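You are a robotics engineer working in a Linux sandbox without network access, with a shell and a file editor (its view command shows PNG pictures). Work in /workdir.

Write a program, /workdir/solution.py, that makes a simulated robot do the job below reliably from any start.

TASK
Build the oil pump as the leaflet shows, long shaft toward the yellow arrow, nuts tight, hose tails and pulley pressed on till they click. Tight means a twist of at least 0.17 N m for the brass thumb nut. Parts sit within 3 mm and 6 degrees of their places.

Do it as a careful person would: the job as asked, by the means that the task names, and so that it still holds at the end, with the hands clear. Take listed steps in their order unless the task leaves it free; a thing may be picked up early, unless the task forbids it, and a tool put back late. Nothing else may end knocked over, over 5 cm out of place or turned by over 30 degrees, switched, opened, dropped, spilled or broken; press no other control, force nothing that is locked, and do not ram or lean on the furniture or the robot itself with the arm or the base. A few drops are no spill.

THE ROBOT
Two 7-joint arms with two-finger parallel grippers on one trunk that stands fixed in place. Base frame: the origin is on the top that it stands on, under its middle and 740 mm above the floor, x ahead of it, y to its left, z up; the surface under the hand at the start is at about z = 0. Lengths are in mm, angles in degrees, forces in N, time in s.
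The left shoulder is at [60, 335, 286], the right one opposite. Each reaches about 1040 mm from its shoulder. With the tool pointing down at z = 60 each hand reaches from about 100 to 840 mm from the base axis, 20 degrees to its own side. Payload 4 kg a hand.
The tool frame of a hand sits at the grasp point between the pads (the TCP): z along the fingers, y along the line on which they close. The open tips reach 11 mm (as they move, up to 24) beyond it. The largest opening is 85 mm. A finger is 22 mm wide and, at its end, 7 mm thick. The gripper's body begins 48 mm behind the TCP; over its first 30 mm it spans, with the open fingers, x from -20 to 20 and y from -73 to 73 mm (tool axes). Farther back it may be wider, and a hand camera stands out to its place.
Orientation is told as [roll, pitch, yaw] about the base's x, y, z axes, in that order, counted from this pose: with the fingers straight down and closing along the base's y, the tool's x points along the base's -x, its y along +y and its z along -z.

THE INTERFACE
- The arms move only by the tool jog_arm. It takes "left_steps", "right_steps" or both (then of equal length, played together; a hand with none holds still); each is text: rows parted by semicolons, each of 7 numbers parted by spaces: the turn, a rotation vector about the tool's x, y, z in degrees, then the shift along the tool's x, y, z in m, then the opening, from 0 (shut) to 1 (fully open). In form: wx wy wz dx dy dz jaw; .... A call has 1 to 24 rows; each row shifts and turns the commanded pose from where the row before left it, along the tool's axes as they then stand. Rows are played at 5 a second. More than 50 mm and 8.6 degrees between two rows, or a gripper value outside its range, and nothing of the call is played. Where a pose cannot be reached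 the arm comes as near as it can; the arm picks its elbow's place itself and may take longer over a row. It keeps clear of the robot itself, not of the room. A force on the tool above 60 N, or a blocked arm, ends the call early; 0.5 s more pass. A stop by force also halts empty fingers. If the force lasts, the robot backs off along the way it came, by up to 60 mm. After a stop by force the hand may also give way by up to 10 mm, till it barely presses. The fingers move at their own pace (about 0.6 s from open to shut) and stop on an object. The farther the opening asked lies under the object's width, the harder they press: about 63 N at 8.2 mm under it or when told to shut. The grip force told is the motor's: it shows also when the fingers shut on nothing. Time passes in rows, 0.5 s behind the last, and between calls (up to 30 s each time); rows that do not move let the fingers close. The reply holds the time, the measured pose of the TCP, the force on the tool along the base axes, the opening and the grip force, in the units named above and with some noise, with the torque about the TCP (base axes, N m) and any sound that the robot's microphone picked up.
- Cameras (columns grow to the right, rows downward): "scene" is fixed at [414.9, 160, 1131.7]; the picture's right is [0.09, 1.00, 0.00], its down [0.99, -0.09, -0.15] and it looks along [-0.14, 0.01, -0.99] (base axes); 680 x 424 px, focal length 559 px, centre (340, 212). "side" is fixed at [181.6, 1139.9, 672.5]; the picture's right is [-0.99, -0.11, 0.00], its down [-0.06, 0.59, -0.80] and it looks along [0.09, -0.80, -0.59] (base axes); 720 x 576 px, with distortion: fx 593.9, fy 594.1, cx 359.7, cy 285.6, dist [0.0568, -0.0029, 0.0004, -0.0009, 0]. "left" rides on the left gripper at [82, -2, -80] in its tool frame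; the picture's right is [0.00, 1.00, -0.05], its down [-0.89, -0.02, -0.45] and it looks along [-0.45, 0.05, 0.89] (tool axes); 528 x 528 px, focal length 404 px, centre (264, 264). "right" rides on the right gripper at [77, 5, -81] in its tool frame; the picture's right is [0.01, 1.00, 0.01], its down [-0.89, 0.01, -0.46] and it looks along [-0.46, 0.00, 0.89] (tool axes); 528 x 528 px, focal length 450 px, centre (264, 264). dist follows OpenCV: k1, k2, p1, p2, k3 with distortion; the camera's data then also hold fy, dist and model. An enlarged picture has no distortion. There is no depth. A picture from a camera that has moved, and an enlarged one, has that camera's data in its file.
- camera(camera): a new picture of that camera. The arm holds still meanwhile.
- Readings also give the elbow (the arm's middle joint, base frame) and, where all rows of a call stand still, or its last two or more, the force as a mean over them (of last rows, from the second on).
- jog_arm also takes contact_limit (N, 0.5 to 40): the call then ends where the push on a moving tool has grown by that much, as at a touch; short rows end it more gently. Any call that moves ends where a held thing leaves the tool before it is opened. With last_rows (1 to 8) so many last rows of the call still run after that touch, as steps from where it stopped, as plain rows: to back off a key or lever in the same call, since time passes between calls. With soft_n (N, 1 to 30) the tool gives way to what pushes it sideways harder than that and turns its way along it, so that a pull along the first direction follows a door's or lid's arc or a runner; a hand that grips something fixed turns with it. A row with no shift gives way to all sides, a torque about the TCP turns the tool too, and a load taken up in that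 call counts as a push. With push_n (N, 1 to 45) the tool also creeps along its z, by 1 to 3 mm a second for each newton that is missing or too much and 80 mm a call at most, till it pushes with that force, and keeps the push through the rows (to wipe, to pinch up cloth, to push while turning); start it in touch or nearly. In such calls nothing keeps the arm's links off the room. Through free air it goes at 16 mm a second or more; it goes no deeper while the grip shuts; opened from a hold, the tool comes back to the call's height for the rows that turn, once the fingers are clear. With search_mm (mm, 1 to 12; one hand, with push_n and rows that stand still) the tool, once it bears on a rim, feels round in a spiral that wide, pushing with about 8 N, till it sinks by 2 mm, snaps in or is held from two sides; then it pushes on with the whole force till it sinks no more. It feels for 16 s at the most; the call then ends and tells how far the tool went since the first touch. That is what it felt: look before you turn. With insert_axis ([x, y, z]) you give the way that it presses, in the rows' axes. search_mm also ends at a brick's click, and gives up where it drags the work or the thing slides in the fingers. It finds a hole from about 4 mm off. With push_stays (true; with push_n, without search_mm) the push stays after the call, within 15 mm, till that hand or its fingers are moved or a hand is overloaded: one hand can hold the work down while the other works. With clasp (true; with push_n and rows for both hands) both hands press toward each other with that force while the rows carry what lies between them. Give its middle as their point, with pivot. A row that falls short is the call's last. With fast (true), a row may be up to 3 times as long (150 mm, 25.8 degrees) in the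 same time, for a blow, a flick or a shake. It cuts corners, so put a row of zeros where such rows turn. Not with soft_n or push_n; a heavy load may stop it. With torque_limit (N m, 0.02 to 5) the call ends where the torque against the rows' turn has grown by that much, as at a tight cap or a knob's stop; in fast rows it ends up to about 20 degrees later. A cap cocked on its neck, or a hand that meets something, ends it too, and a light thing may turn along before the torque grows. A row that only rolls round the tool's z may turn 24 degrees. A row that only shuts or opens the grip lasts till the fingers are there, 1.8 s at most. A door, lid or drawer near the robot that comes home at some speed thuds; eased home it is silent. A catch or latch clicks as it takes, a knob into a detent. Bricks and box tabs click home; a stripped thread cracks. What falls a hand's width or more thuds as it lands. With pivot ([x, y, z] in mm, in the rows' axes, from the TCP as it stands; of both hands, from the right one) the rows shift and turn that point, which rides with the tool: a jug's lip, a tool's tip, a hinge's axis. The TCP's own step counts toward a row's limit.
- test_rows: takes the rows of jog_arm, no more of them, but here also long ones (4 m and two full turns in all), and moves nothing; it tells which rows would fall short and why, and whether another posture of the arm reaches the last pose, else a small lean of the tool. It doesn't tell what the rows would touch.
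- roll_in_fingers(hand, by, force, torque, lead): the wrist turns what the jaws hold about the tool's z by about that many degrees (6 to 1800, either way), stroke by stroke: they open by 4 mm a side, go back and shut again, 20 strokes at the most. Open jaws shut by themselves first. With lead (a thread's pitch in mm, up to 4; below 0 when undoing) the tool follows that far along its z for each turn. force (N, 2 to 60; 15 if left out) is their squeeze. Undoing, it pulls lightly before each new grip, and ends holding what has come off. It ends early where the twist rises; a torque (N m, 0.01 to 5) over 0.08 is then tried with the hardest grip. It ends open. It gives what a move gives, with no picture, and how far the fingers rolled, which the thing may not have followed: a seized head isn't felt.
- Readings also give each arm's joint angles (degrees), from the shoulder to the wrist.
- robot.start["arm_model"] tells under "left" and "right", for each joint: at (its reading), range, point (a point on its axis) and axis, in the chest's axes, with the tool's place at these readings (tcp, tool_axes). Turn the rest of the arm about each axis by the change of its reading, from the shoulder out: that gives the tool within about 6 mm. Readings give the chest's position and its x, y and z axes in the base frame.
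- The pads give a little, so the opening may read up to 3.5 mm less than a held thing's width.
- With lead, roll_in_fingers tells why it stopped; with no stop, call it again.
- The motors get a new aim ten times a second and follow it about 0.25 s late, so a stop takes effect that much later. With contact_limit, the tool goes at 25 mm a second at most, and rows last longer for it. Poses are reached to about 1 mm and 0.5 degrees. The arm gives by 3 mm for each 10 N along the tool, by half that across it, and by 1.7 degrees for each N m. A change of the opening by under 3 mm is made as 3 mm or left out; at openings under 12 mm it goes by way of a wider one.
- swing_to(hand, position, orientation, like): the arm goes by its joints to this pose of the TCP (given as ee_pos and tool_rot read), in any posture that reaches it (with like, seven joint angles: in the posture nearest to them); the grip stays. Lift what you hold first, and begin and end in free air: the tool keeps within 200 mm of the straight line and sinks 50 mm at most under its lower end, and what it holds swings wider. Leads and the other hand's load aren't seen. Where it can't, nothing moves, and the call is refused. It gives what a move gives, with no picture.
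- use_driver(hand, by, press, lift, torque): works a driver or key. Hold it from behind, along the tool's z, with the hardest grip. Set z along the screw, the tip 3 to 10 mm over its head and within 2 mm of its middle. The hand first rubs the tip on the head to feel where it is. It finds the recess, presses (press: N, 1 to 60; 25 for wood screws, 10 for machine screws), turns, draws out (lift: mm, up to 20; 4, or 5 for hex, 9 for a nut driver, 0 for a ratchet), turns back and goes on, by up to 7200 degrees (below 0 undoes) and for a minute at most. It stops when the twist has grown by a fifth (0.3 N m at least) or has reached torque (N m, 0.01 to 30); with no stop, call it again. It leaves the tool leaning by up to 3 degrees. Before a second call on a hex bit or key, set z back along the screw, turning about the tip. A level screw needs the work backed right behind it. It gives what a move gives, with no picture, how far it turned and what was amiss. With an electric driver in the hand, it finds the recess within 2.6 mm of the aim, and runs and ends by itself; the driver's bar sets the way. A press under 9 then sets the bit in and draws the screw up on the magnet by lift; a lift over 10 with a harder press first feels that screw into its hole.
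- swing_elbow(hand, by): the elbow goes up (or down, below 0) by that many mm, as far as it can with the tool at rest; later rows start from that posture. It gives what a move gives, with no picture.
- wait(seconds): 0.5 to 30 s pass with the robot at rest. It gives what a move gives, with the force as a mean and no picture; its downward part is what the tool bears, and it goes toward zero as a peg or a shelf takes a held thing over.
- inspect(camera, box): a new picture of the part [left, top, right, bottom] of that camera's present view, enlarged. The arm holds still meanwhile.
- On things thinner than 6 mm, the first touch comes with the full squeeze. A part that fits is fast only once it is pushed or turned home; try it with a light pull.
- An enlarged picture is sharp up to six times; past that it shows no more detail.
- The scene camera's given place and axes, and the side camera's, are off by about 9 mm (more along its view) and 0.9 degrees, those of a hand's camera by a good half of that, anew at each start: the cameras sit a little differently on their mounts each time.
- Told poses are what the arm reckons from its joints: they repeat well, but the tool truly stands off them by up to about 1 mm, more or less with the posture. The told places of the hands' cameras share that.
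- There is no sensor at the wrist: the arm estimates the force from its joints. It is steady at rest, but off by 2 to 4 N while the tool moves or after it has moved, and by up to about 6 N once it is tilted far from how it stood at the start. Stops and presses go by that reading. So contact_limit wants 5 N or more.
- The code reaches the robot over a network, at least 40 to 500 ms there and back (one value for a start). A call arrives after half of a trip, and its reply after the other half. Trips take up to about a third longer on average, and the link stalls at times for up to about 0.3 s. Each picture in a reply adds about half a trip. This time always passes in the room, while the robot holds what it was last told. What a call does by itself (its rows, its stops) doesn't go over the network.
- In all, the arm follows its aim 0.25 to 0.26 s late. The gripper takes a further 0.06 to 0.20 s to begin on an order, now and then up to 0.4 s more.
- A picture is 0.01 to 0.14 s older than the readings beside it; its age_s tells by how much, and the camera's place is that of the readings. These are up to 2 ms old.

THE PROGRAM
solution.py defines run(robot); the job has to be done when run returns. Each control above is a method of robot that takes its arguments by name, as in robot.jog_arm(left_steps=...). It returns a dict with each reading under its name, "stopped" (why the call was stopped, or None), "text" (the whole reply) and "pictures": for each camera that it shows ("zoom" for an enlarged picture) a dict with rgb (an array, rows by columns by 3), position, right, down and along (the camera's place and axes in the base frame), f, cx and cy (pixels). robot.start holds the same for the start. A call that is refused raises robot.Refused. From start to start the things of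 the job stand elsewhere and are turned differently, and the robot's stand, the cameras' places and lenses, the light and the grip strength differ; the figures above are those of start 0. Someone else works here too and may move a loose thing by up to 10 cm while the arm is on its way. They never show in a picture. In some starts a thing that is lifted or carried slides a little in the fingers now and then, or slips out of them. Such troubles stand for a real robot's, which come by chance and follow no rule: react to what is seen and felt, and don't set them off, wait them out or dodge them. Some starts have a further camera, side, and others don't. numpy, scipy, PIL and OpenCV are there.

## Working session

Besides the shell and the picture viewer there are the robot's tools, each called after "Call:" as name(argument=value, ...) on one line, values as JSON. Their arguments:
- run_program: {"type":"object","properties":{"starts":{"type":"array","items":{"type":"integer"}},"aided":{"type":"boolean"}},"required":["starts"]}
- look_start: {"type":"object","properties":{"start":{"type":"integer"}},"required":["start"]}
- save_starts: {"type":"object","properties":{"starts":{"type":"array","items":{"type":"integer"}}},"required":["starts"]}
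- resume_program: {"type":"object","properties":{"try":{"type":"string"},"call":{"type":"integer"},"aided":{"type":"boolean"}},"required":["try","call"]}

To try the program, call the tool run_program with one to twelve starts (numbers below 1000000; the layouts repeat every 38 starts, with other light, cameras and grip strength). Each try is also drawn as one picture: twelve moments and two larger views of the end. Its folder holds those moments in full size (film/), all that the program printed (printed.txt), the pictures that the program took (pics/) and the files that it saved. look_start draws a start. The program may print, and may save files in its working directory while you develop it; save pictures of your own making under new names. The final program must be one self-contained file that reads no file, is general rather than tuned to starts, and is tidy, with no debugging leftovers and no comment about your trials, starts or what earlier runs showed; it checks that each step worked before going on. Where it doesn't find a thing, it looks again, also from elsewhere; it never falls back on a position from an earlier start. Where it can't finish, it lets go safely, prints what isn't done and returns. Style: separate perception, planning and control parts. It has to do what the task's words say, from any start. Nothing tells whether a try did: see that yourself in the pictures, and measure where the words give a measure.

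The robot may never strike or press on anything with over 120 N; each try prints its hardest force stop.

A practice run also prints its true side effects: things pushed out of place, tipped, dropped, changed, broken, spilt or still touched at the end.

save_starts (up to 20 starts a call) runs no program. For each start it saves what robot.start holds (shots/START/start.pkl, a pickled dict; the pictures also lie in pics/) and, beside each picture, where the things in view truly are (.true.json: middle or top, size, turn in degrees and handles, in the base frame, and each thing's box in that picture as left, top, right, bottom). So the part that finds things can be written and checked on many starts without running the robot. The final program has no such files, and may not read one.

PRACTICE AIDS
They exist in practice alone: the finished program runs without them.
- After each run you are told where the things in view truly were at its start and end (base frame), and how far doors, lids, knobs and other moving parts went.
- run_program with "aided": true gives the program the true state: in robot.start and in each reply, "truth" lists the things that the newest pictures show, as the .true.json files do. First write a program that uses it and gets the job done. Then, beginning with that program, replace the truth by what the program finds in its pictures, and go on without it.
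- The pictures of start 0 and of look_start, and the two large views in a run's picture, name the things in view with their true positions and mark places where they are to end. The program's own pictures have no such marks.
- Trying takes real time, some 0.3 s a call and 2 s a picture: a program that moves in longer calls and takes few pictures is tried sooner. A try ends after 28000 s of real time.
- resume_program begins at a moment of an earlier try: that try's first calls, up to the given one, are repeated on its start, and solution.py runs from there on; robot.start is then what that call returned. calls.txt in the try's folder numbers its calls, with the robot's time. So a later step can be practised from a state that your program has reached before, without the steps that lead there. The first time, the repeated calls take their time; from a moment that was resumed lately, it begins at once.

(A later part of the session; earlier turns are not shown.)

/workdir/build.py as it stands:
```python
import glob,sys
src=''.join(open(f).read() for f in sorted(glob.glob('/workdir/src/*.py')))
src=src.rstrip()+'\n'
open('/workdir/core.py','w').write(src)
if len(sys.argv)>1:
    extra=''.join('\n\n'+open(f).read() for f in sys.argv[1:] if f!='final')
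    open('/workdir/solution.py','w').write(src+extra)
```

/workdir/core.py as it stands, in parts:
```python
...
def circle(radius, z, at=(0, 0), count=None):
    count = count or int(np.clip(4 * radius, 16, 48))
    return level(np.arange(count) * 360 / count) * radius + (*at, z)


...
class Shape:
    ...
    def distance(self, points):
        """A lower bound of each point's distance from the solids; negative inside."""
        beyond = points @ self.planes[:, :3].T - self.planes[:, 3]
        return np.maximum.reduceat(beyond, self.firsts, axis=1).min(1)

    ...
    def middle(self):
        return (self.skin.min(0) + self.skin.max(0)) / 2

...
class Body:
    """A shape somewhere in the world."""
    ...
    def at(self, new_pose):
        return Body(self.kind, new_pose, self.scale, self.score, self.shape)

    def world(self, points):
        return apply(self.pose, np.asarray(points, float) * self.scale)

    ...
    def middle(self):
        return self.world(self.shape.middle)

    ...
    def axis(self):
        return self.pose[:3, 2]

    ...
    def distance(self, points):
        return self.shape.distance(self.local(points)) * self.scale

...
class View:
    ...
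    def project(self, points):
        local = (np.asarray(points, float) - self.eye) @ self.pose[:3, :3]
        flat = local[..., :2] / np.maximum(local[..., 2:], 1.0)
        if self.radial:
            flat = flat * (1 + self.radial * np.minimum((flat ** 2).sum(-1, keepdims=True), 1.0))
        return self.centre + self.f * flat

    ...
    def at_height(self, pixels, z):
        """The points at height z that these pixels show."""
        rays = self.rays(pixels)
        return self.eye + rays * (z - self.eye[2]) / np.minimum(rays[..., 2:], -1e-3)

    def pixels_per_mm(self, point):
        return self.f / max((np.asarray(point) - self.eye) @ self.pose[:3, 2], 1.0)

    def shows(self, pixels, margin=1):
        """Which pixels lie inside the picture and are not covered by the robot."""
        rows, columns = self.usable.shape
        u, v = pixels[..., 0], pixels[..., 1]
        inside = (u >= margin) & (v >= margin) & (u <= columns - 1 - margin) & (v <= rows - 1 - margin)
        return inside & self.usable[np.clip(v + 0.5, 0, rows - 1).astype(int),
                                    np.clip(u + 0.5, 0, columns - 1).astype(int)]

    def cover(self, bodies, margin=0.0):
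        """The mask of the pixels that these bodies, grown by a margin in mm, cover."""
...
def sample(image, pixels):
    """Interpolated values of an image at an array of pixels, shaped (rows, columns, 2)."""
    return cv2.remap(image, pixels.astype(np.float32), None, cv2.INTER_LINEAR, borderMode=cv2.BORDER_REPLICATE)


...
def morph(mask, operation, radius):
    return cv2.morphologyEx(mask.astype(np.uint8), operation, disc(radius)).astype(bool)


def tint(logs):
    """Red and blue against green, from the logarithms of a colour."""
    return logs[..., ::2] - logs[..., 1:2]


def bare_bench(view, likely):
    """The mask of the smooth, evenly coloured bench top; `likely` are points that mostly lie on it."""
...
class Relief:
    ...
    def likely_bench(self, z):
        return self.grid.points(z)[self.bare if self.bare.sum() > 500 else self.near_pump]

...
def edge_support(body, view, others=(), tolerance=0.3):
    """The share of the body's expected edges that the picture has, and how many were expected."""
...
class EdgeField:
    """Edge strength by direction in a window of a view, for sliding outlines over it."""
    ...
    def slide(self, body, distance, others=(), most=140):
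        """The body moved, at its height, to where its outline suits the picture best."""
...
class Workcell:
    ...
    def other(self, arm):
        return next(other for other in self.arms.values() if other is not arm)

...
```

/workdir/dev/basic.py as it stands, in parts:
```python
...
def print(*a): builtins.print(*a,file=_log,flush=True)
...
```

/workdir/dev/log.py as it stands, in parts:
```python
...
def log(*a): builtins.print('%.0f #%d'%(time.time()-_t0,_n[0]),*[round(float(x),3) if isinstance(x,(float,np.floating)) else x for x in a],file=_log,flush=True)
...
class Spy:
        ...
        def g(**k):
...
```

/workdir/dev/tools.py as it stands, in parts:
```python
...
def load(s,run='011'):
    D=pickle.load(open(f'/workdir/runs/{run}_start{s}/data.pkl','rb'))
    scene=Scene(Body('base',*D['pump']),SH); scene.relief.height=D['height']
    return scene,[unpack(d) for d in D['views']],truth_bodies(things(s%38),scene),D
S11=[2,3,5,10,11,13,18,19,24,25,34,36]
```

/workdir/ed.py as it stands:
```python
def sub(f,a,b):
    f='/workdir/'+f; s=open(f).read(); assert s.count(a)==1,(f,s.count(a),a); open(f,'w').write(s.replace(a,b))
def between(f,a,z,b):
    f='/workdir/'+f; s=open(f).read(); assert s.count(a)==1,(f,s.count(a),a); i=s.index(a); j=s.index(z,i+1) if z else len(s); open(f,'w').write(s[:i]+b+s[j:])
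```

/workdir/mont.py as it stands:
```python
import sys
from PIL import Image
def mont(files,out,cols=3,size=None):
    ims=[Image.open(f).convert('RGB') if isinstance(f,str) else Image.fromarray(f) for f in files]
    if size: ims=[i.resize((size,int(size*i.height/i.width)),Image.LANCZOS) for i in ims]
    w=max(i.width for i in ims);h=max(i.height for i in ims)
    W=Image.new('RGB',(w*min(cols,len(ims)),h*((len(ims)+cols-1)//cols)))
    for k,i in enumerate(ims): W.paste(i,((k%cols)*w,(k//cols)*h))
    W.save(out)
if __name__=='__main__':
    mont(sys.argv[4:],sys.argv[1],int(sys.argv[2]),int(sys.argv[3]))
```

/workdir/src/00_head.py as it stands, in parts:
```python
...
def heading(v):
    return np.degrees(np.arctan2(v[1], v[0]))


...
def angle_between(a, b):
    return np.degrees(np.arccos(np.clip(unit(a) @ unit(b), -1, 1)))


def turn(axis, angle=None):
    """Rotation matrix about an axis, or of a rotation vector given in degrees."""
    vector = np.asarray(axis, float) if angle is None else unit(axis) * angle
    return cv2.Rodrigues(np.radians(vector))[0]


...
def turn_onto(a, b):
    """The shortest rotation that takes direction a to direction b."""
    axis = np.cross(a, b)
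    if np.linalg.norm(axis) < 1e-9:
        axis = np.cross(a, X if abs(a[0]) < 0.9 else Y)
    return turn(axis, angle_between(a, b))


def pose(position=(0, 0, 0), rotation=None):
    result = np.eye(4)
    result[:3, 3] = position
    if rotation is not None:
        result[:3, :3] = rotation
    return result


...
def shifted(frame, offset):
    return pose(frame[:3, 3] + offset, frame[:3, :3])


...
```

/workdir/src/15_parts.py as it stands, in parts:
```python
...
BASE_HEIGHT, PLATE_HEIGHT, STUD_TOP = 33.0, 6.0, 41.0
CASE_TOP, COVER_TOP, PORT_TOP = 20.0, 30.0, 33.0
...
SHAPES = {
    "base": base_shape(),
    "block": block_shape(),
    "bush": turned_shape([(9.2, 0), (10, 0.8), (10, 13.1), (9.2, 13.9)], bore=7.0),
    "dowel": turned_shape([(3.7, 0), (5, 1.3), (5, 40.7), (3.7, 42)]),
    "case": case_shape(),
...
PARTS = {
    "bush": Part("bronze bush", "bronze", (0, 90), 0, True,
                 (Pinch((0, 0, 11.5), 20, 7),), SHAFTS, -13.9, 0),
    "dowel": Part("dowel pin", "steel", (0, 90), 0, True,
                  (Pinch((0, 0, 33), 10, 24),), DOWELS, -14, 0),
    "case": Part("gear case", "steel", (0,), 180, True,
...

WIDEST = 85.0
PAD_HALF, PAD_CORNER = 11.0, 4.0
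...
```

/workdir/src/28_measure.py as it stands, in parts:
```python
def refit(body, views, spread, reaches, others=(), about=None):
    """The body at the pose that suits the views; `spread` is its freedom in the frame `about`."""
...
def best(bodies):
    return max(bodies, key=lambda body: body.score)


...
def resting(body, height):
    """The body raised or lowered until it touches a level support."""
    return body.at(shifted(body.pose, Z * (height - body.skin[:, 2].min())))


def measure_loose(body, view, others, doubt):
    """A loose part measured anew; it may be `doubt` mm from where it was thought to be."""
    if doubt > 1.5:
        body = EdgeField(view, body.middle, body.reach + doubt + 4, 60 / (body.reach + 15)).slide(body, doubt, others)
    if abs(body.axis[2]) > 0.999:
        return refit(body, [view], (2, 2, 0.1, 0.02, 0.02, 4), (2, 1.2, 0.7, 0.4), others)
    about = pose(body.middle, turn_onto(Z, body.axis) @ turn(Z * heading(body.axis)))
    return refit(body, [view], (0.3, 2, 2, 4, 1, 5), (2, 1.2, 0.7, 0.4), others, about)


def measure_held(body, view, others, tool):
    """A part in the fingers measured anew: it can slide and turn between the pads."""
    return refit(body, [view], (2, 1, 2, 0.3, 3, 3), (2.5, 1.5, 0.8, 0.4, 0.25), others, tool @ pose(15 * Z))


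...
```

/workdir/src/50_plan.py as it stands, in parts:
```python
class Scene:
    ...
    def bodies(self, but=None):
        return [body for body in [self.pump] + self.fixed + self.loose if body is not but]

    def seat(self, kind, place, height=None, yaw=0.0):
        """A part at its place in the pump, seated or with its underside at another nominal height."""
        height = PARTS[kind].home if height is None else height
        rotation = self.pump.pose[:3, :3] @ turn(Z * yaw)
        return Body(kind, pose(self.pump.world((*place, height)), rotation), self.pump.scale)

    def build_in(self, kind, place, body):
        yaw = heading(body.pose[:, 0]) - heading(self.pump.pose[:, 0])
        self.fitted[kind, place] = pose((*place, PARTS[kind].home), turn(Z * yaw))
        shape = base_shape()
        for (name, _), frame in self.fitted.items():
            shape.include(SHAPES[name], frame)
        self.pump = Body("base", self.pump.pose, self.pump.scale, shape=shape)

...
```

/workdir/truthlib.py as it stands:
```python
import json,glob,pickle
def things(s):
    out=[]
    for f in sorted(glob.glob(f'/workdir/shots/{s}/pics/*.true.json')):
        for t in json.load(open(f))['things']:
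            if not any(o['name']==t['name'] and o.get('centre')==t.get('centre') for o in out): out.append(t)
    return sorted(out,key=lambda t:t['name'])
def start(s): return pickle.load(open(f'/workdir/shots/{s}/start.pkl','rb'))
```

View /workdir/v/a.png

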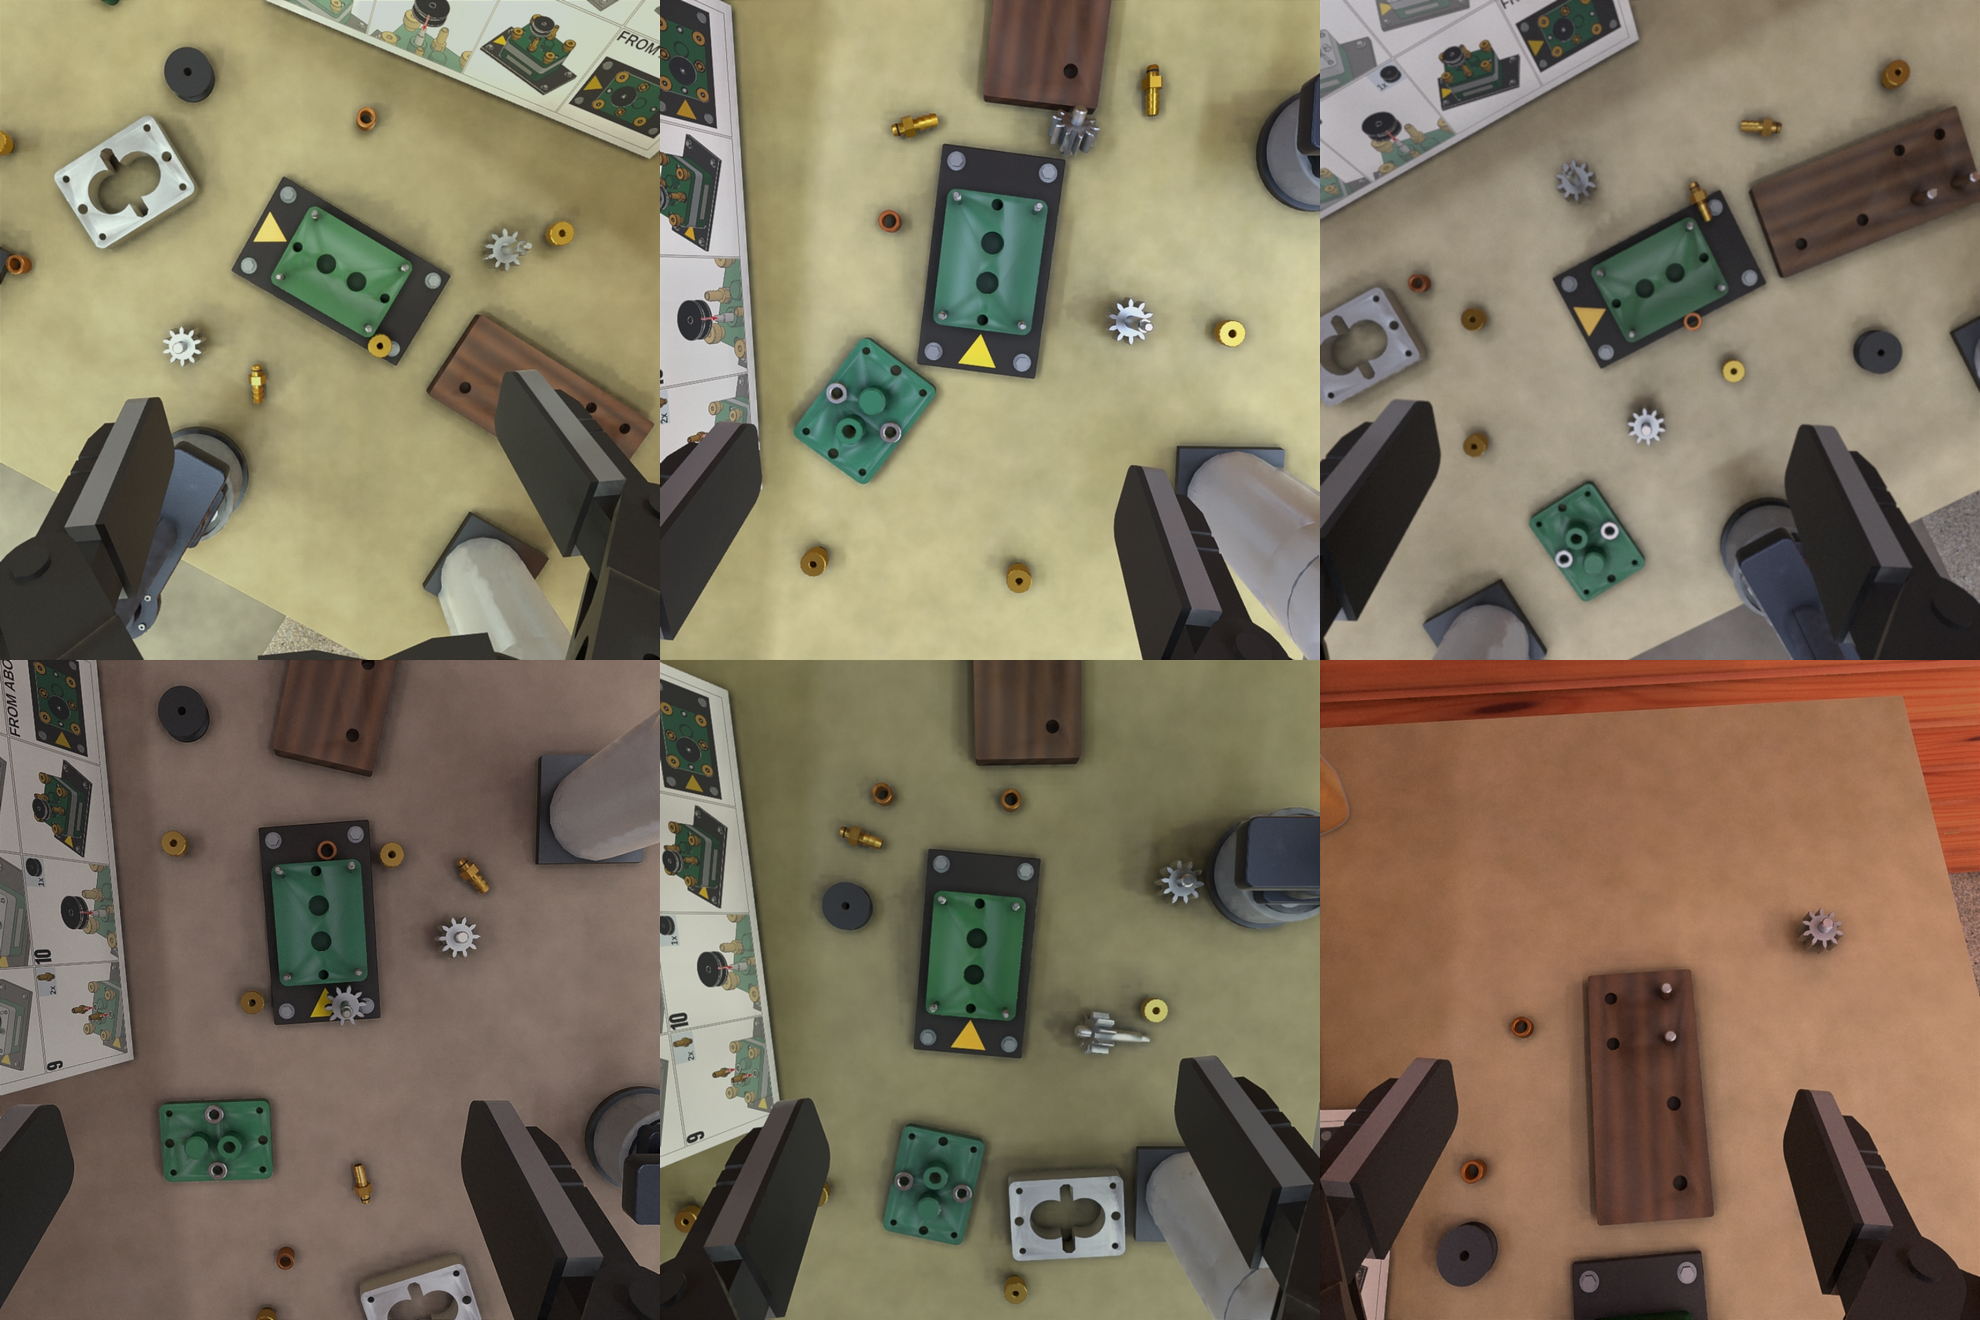

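```bash
cd /workdir/dev && cat > d2.py <<'EOF'
from tools import *
import collections
R=collections.defaultdict(list); ims=[]
for s in S11:
    scene,V,T,D=load(s)
    for i,v in enumerate(V):
        bare=bare_bench(v,scene.relief.likely_bench(scene.bench))
        if bare.sum()<1000: print(s,i,'no bare'); continue
        logs=np.log(cv2.GaussianBlur(v.rgb.astype(np.float32),(0,0),1.3)+10)
        w=bare[::8,::8].astype(np.float32); g=lambda a,sg:cv2.GaussianBlur(a,(0,0),sg)
        usual=(g(logs[::8,::8]*w[...,None],10)+1e-3*np.median(logs[bare],0))/(g(w,10)+1e-3)[...,None]
        d=logs-cv2.resize(usual,logs.shape[:2]); f=np.dstack([tint(d),d[...,1]])
        for b in T:
            m=v.cover([b]); 
            if v.shows(v.project(b.skin),3).mean()<(.5 if b.kind=='block' else 1): continue
            m=morph(m,cv2.MORPH_ERODE,2)&v.usable
            R[b.kind].append(np.r_[np.median(f[m],0),bare[m].mean()])
        pl=v.project(scene.pump.world([(-85,0,-27),(-85,15,-27),(-85,-15,-27)]))
        if v.shows(pl).all(): R['plate'].append(np.r_[np.median(sample(f,pl[None])[0],0),0])
        R['bench'].append(np.r_[np.percentile(abs(f[bare]),99,axis=0),0])
        if (s,i) in ((2,0),(3,0),(11,0),(19,0),(24,0),(34,1)): im=v.rgb.copy(); im[bare]=(0,0,90); im[~v.usable]//=3; ims.append(im)
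for k,r in R.items(): r=np.array(r); print(k.ljust(11),len(r),*[np.percentile(r[:,j],[0,10,50,90,100]).round(2) for j in range(4)])
mont(ims,'/workdir/v/a.png',3,500)
EOF
python3 d2.py
```

```text
pulley      27 [-0.19 -0.15 -0.09 -0.05 -0.01] [0.13 0.16 0.26 0.32 0.36] [-1.19 -0.99 -0.8  -0.64 -0.5 ] [0. 0. 0. 0. 0.]
nut         105 [-0.18 -0.    0.13  0.21  0.29] [-0.85 -0.71 -0.55 -0.33 -0.07] [-0.74 -0.54 -0.2   0.2   0.38] [0. 0. 0. 0. 0.]
bush        46 [0.17 0.25 0.32 0.39 0.44] [-0.86 -0.47 -0.33 -0.19 -0.07] [-1.18 -0.93 -0.73 -0.59 -0.38] [0. 0. 0. 0. 0.]
case        18 [-0.18 -0.15 -0.08 -0.05 -0.02] [0.11 0.12 0.23 0.26 0.27] [-0.09 -0.07  0.1   0.22  0.36] [0. 0. 0. 0. 0.]
hose tail   47 [0.1  0.13 0.16 0.23 0.37] [-0.83 -0.69 -0.58 -0.43 -0.36] [-0.85 -0.62 -0.42 -0.17 -0.05] [0. 0. 0. 0. 0.]
long gear   20 [-0.17 -0.15 -0.06 -0.01 -0.01] [0.07 0.1  0.15 0.24 0.25] [-0.42 -0.29 -0.16 -0.03  0.09] [0.   0.   0.   0.16 0.27]
short gear  23 [-0.19 -0.11 -0.06 -0.03  0.04] [0.06 0.1  0.2  0.26 0.28] [-0.61 -0.5  -0.16  0.18  0.35] [0.   0.   0.   0.   0.02]
plate       25 [-0.36 -0.12 -0.07 -0.02 -0.  ] [0.07 0.1  0.21 0.27 0.3 ] [-1.28 -1.08 -0.93 -0.73 -0.47] [0. 0. 0. 0. 0.]
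bench       84 [0.01 0.01 0.02 0.03 0.07] [0.01 0.02 0.03 0.05 0.06] [0.07 0.12 0.17 0.23 0.36] [0. 0. 0. 0. 0.]
dowel       47 [-0.08  0.04  0.14  0.19  0.24] [-0.13 -0.08  0.01  0.17  0.23] [-1.22 -1.12 -0.95 -0.69 -0.07] [0. 0. 0. 0. 0.]
cover       15 [-0.69 -0.62 -0.57 -0.43 -0.38] [-0.15 -0.06  0.03  0.12  0.14] [-0.44 -0.41 -0.33 -0.23 -0.12] [0. 0. 0. 0. 0.]
block       3 [0.13 0.13 0.13 0.13 0.13] [0.12 0.12 0.13 0.13 0.13] [-0.67 -0.66 -0.64 -0.62 -0.62] [0. 0. 0. 0. 0.]
```

View /workdir/v/a.png

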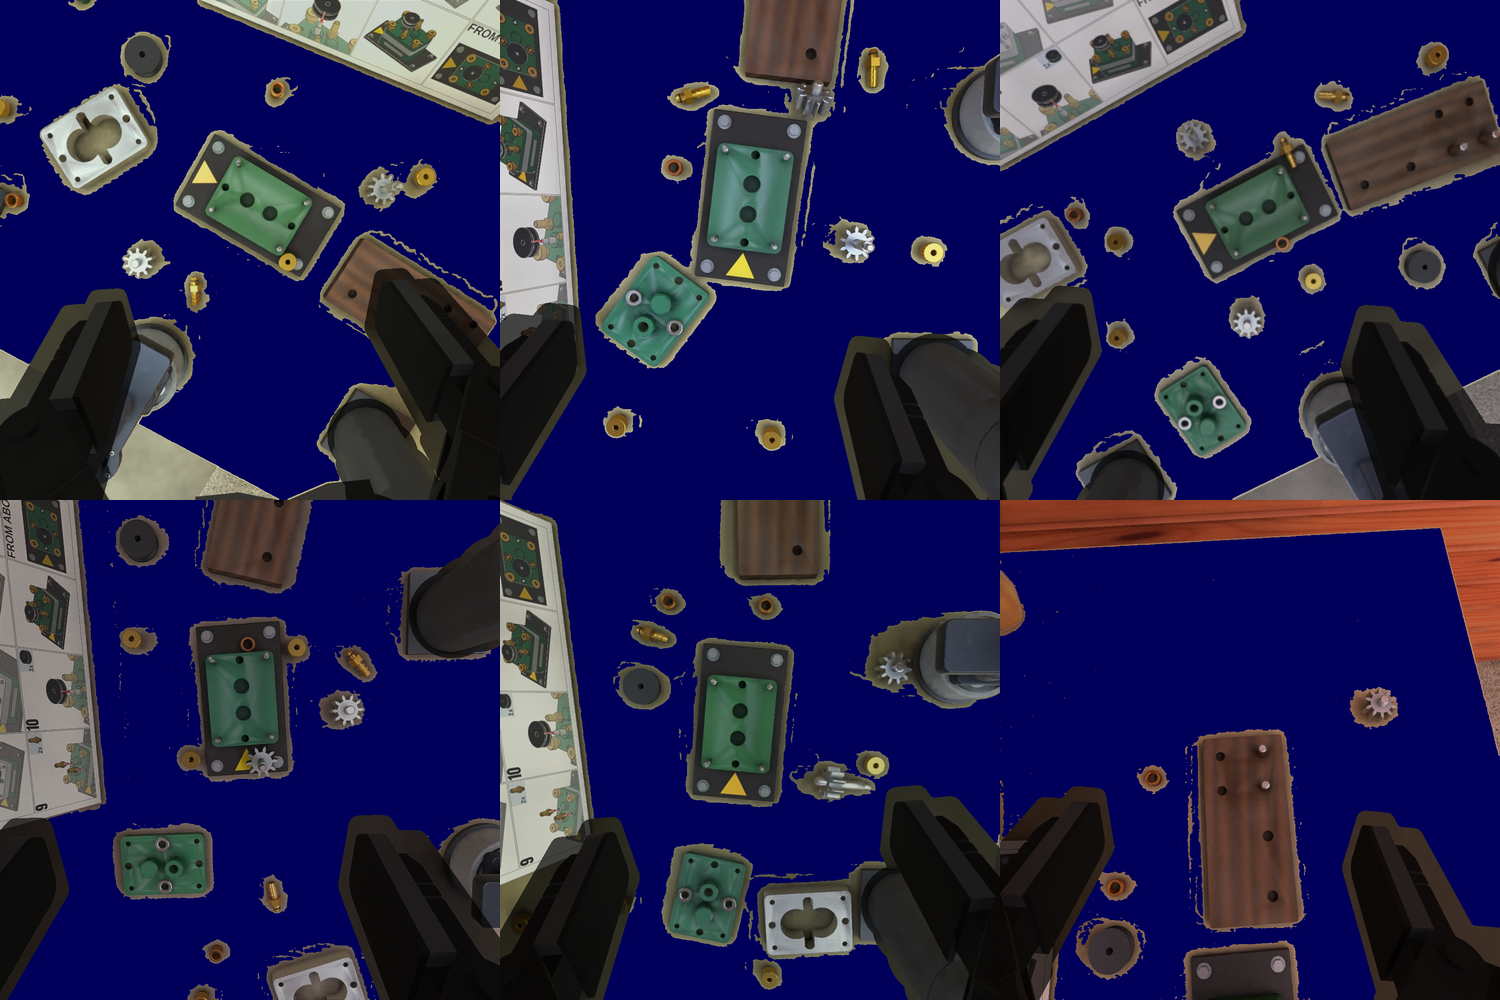

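```bash
cd /workdir && cat > src/30_detect.py <<'EOF'
def materials(view, bare):
    """Masks of the materials, told by their colours against the bench round them."""
    logs = np.log(cv2.GaussianBlur(view.rgb.astype(np.float32), (0, 0), 1.3) + 10)
    weight = bare[::8, ::8].astype(np.float32)
    bench = cv2.GaussianBlur(logs[::8, ::8] * weight[..., None], (0, 0), 10) + 1e-3 * np.median(logs[bare], axis=0)
    bench /= cv2.GaussianBlur(weight, (0, 0), 10)[..., None] + 1e-3
    logs -= cv2.resize(bench, bare.shape[::-1])
    (red, blue), light = np.moveaxis(tint(logs), -1, 0), logs[..., 1]
    masks = {"wood": (red > 0.03) & (red - blue < 0.3) & (light < -0.25),
             "green": red < -0.25,
             "black": (blue - red > 0.08) & (red > -0.3) & (light < -0.35),
             "steel": (blue - red > 0.07) & (red > -0.27) & (light > -0.6),
             "brass": (red - blue > 0.35) | (blue < -0.15) & (red > -0.25)}
    return {name: mask & view.usable & ~bare for name, mask in masks.items()}


def peaks(density, threshold, spacing, most=14):
    """The pixels of a map's highest peaks."""
    density, found = density.copy(), []
    while len(found) < most and density.max() > threshold:
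        found.append(cv2.minMaxLoc(density)[3])
        cv2.circle(density, found[-1], int(spacing), 0, -1)
    return np.array(found, float)


def lying_poses(kind, tilts):
    """The rotations in which a thing is tried at these tilts."""
    period, step = PERIODS[kind], 5 if SHAPES[kind].reach > 60 else 9
    for tilt in tilts:
        upright = tilt % 180 == 0
        yaws = np.arange(0, (period or step) if upright else 360, step)
        rolls = (0, period / 2) if period and not upright else (0,)
        for yaw, roll in itertools.product(yaws, rolls):
            yield turn(Z * yaw) @ turn(Y * tilt) @ turn(Z * roll)


def evidence(body, view, others):
    """How much a view speaks for a body: edges that are there count for it, missing ones against."""
    share, count = edge_support(body, view, others)
    return (share - 0.4) * count


class Finder:
    """Finds the loose things in one view."""
    # Material, things made of it, size of their patch in mm, and the material's least share in that patch.
    FAMILIES = (("wood", ("block",), 100, 0.5), ("green", ("cover",), 80, 0.45), ("steel", ("case",), 100, 0.3),
                ("black", ("pulley",), 30, 0.35), ("steel", ("long gear", "short gear"), 34, 0.2),
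                ("brass", ("nut", "hose tail", "bush"), 20, 0.25), ("steel", ("dowel",), 8, 0.15))

    def __init__(self, view, bare, scene):
        self.view, self.bare, self.scene = view, bare, scene
        self.masks = materials(view, bare)
        self.density = view.pixels_per_mm(view.at_height(view.centre, scene.bench))

    def update(self):
        """Brings the scene's loose things up to date."""
        view, scene = self.view, self.scene
        scene.loose = [body for body in scene.loose if not self.gone(body)]
        for material, family, size, least in self.FAMILIES:
            kinds = [kind for kind in family if scene.lacks(kind)]
            lookalikes = scene.fixed + [body for body in scene.built() if body.kind in family]
            lookalikes += [body for body in scene.built() + scene.loose if material == "steel"
                           and body.kind not in family + ("block",)]
            lookalikes += [scene.pump] * (size > 50 or material == "black")
            mask = self.masks[material] & ~view.cover(lookalikes, 2)
            share = self.spread(mask, size) * (self.spread(self.ground(), size + 70) > 0.3)
            for pixel in peaks(share, least, 0.9 * max(size, 20) * self.density) if kinds else ():
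                self.explain(pixel, kinds, mask)

    def spread(self, mask, size):
        return cv2.blur(mask.astype(np.float32), (round(size * self.density),) * 2)

    def ground(self, but=()):
        """The pixels that show the bench or something known to be on it."""
        return self.bare | self.view.cover([body for body in self.scene.bodies() if body not in but], 8)

    def gone(self, body):
        patch = self.view.cover([body])
        whole = self.view.shows(self.view.project(body.skin)).mean() > 0.5
        return whole and self.bare[patch].mean() > 0.4

    def explain(self, pixel, kinds, mask):
        """Adds the thing that lies at a pixel, if any, to the scene."""
        view, scene = self.view, self.scene
        spot = scene.ground_along(view, pixel)
        sight = np.linspace(spot, view.at_height(pixel, spot[2] + 50), 11)
        known = [body for body in scene.loose if body.kind in kinds and body.distance(sight).min() < 4]
        others = [body for body in scene.bodies() if body not in known]
        options = [self.judged(measure_loose(body, [view], others, 6), mask, others, 8) for body in known]
        reach = max(SHAPES[kind].reach for kind in kinds)
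        leeway = 12 + reach / (2 if reach > 100 else 6)
        edges = EdgeField(view, spot, 1.3 * reach + leeway, min(1.5, 55 / reach))
        for usual in (True, False):
            if any(body.score > 0.68 for _, body in filter(None, options)):
                break
            for kind in kinds:
                for tilt in TILTS[kind][usual]:
                    guess = best(edges.slide(self.laid(kind, rotation, pixel, spot), leeway, others)
                                 for rotation in lying_poses(kind, [tilt]))
                    if guess.score > 0.15:
                        options.append(self.judged(measure_loose(guess, [view], others), mask, others, 5 * usual))
        if any(options):
            found = max(filter(None, options), key=lambda option: option[0])[1]
            scene.loose = [body for body in scene.loose if body not in known] + [found]

    def laid(self, kind, rotation, pixel, spot):
        """A thing that rests at the spot's height and has its middle on the pixel's line of sight."""
        body = Body(kind, pose(spot, rotation), self.scene.pump.scale)
        sunk = kind == "dowel" and rotation[2, 2] > 0.99 and spot[2] > self.scene.bench + 12
        body = resting(body, spot[2] - DOWEL_SOCKET * body.scale * sunk)
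        return body.at(shifted(body.pose, self.view.at_height(pixel, body.middle[2]) - body.middle))

    def judged(self, body, mask, others, bonus):
        """(merit, body) if the body is believable, else None."""
        view = self.view
        patch = view.cover([body]) & view.usable
        ring = view.cover([body], 22) & ~view.cover([body], 10) & view.usable
        whole = view.shows(view.project(body.world(body.shape.surface))).mean()
        self.trace = dict(whole=whole)
        if whole < (0.55 if body.kind == "block" else 0.85) or not ring.any():
            return None
        clear = min(other.distance(body.middle[None])[0] for other in others)
        ground = (self.bare | view.cover(others, 8))[ring].mean()
        body.trace = (whole, mask[patch].mean(), self.bare[patch].mean(), ground, clear)
        if body.score < 0.4 or self.bare[patch].mean() > 0.35 or ground < 0.6 or clear < 0.5:
            return None
        return evidence(body, view, others) + bonus, body


EOF
python3 - <<'EOF'
from ed import *
between('src/28_measure.py','def measure_loose','def measure_held','''def measure_loose(body, views, others, doubt=0.0):
    """A resting thing measured anew; it may be `doubt` mm from where it was thought to be."""
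    if doubt:
        edges = EdgeField(views[-1], body.middle, body.reach + doubt + 4, 60 / (body.reach + 15))
        body = edges.slide(body, doubt, others)
    reaches = (4, 2.5, 1.5, 0.8, 0.4) if body.reach > 60 else (2, 1.2, 0.7, 0.4)
    if abs(body.axis[2]) > 0.999:
        return refit(body, views, (2, 2, 0.1, 0.02, 0.02, 4), reaches, others)
    about = pose(body.middle, turn_onto(Z, body.axis) @ turn(Z * heading(body.axis)))
    found = refit(body, views, (0.3, 2, 2, 4, 1, 5), reaches, others, about)
    slip = views[-1].at_height(views[-1].project(found.middle), body.middle[2]) - found.middle
    return found.at(shifted(found.pose, slip))


''')
sub('src/15_parts.py','WIDEST = 85.0','''PERIODS = {"block": 180} | {kind: part.period for kind, part in PARTS.items()}
TILTS = {"block": ((), (0,)), "bush": ((90,), (0,)), "dowel": ((90,), (0,)), "case": ((), (0,)),
         "long gear": ((40, 90, 108), (0,)), "short gear": ((40, 90), (0,)), "cover": ((180,), (0,)),
         "nut": ((63, 90, 180), (0,)), "hose tail": ((0, 72), (96,)), "pulley": ((90,), (0,))}
DOWEL_SOCKET = 13.0

WIDEST = 85.0''')
sub('src/50_plan.py','''    def build_in(self''','''    def built(self):
        return [self.seat(kind, place, yaw=heading(frame[:, 0])) for (kind, place), frame in self.fitted.items()]

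    def lacks(self, kind):
        """How many things of a kind are still about on the bench."""
        return 1 if kind == "block" else sum((kind, place) not in self.fitted for place in PARTS[kind].places)

    def ground_along(self, view, pixel):
        """Where a small thing seen at this pixel rests: on the pump, the block or the bench."""
        carriers = [self.pump] + [body for body in self.loose if body.kind == "block"]
        for height in np.array([COVER_TOP + BASE_HEIGHT, CASE_TOP + BASE_HEIGHT, BASE_HEIGHT, 18, PLATE_HEIGHT]):
            z = self.bench + height * self.pump.scale
            probes = view.at_height(pixel, z + 10) - np.outer((11, 8.5), Z)
            if any(under < 0 < over for under, over in (body.distance(probes) for body in carriers)):
                return view.at_height(pixel, z)
        return view.at_height(pixel, self.bench)

    def build_in(self''')
sub('src/30_detect.py','spot = scene.ground_along(view, pixel)','spot = view.at_height(pixel, scene.bench) if "block" in kinds else scene.ground_along(view, pixel)')
EOF
python3 build.py && cat > dev/d3.py <<'EOF'
from tools import *
from multiprocessing import Pool
cv2.setNumThreads(1)
def one(s):
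    scene,V,T,D=load(s); out=[]; t=time.time()
    for i,v in enumerate(V):
        bare=bare_bench(v,scene.relief.likely_bench(scene.bench))
        if FRESH: scene.loose=[]
        Finder(v,bare,scene).update()
        if FRESH or i==len(V)-1:
          hit=set()
          for b in scene.loose:
            m=min(T,key=lambda x:np.linalg.norm((x.middle-b.middle)[:2])+(20 if x.kind!=b.kind else 0)); d=np.linalg.norm(m.middle-b.middle); a=angle_between(m.axis,b.axis)
            ok=m.kind==b.kind and d<6 and min(a,180-a if b.kind in('short gear','dowel') else a)<15 or b.kind=='block'; hit.add(id(m))
            out.append((s,i,b.kind,ok,round(b.score,2),np.round(b.trace,2),'near %s %.0f %.0f'%(m.kind,d,a),b.middle.round(),round(angle_between(Z,b.axis))))
          for m in T:
            if id(m) not in hit and m.kind!='block' and (not FRESH or v.shows(v.project(m.skin),3).all()): out.append((s,i,m.kind,None,0,0,'MISSED',v.project(m.middle).round(),round(angle_between(v.eye-m.middle,Z))))
    return out,time.time()-t
FRESH=sys.argv[1]=='f'
if __name__=='__main__':
    res=Pool(2).map(one,[int(x) for x in sys.argv[2:]] or S11); print([round(r[1]) for r in res]); O=[o for r in res for o in r[0]]
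    for k in SHAPES:
        g=[o for o in O if o[2]==k and o[3]]
        if g: print(k,len(g),'score',np.percentile([o[4] for o in g],[0,10,50]).round(2),'fill',np.percentile([o[5][1] for o in g],[0,10,50]).round(2),'ground',min(o[5][3] for o in g))
    bad=[o for o in O if not o[3]]; print(len(bad))
    for o in bad[:60]: print(*[x for j,x in enumerate(o) if j!=3])
EOF
cd dev; export OMP_NUM_THREADS=1; time python3 d3.py f 2 3 11 19
```

```text
[121, 131, 137, 105]
block 7 score [0.56 0.57 0.66] fill [0.94 0.95 0.97] ground 0.88
bush 13 score [0.55 0.56 0.65] fill [0.53 0.57 0.73] ground 0.79
dowel 1 score [0.55 0.55 0.55] fill [0.39 0.39 0.39] ground 1.0
case 7 score [0.67 0.71 0.88] fill [0.6  0.61 0.66] ground 0.84
long gear 5 score [0.52 0.55 0.72] fill [0.6  0.6  0.82] ground 0.76
short gear 2 score [0.64 0.67 0.77] fill [0.8  0.8  0.81] ground 0.96
cover 6 score [0.61 0.61 0.71] fill [0.86 0.86 0.9 ] ground 0.91
nut 32 score [0.54 0.59 0.67] fill [0.75 0.93 0.96] ground 0.89
hose tail 10 score [0.42 0.42 0.5 ] fill [0.87 0.91 0.95] ground 0.95
pulley 9 score [0.68 0.69 0.74] fill [0.94 0.96 0.99] ground 0.91
39
2 0 bush 0.47 [1.   0.97 0.   1.   9.61] near bush 145 88 [273.  57.   7.] 88
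2 0 short gear 0 0 MISSED [295. 553.] 20
2 1 nut 0 0 MISSED [200. 364.] 25
2 1 nut 0 0 MISSED [ 55. 653.] 36
2 1 dowel 0 0 MISSED [461. 658.] 17
2 1 hose tail 0 0 MISSED [624. 521.] 9
2 3 short gear 0 0 MISSED [840. 502.] 4
2 4 bush 0 0 MISSED [ 318. 1024.] 57
2 6 hose tail 0 0 MISSED [726. 920.] 45
3 0 bush 0.46 [1.  1.  0.  1.  9.8] near bush 143 88 [312. 188.   8.] 88
3 0 short gear 0 0 MISSED [661. 210.] 18
3 1 short gear 0.66 [ 0.93  0.52  0.    0.78 47.46] near long gear 20 0 [175. 156.  15.] 0
3 1 short gear 0.62 [ 1.    0.31  0.    0.98 22.32] near short gear 1 54 [229. -11.  12.] 40
3 1 dowel 0 0 MISSED [512. 449.] 19
3 6 dowel 0.44 [1.   0.2  0.   1.   7.84] near hose tail 45 96 [333.   5.  13.] 0
3 6 dowel 0 0 MISSED [ 33. 538.] 39
11 0 short gear 0.56 [ 1.    0.81  0.    1.   70.19] near long gear 19 0 [443. -16.  13.] 0
11 0 bush 0.46 [1.   0.99 0.   1.   9.43] near bush 108 89 [325.  42.   7.] 89
11 0 hose tail 0 0 MISSED [705. 204.] 22
11 0 hose tail 0 0 MISSED [607. 324.] 12
11 1 nut 0.43 [ 1.    0.96  0.    1.   10.83] near nut 112 65 [323.  51.   8.] 65
11 1 short gear 0 0 MISSED [ 534. 1011.] 39
11 2 dowel 0 0 MISSED [348. 875.] 41
11 2 hose tail 0 0 MISSED [ 72. 596.] 25
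11 3 dowel 0 0 MISSED [857.  25.] 37
11 3 dowel 0 0 MISSED [917.  45.] 40
11 3 short gear 0 0 MISSED [212. 104.] 12
11 4 dowel 0 0 MISSED [346. 740.] 27
19 0 bush 0.59 [1.   0.89 0.   1.   3.75] near long gear 38 89 [ 328. -145.    7.] 89
19 0 nut 0.5 [1.   0.44 0.   1.   1.41] near long gear 32 91 [ 320. -152.   10.] 91
19 0 hose tail 0 0 MISSED [757. 344.] 18
19 1 nut 0 0 MISSED [242. 841.] 15
19 1 bush 0 0 MISSED [479. 985.] 20
19 1 dowel 0 0 MISSED [779. 599.] 28
19 2 dowel 0.43 [ 1.    0.23  0.    1.   26.3 ] near short gear 219 90 [ 75. -30.  -3.] 90
19 3 dowel 0 0 MISSED [119.  57.] 18
19 3 short gear 0 0 MISSED [ 50. 652.] 40
19 6 dowel 0 0 MISSED [781. 972.] 36
19 6 dowel 0 0 MISSED [729. 925.] 33
real	4m18.883s
user	8m1.782s
sys	0m2.422s
```

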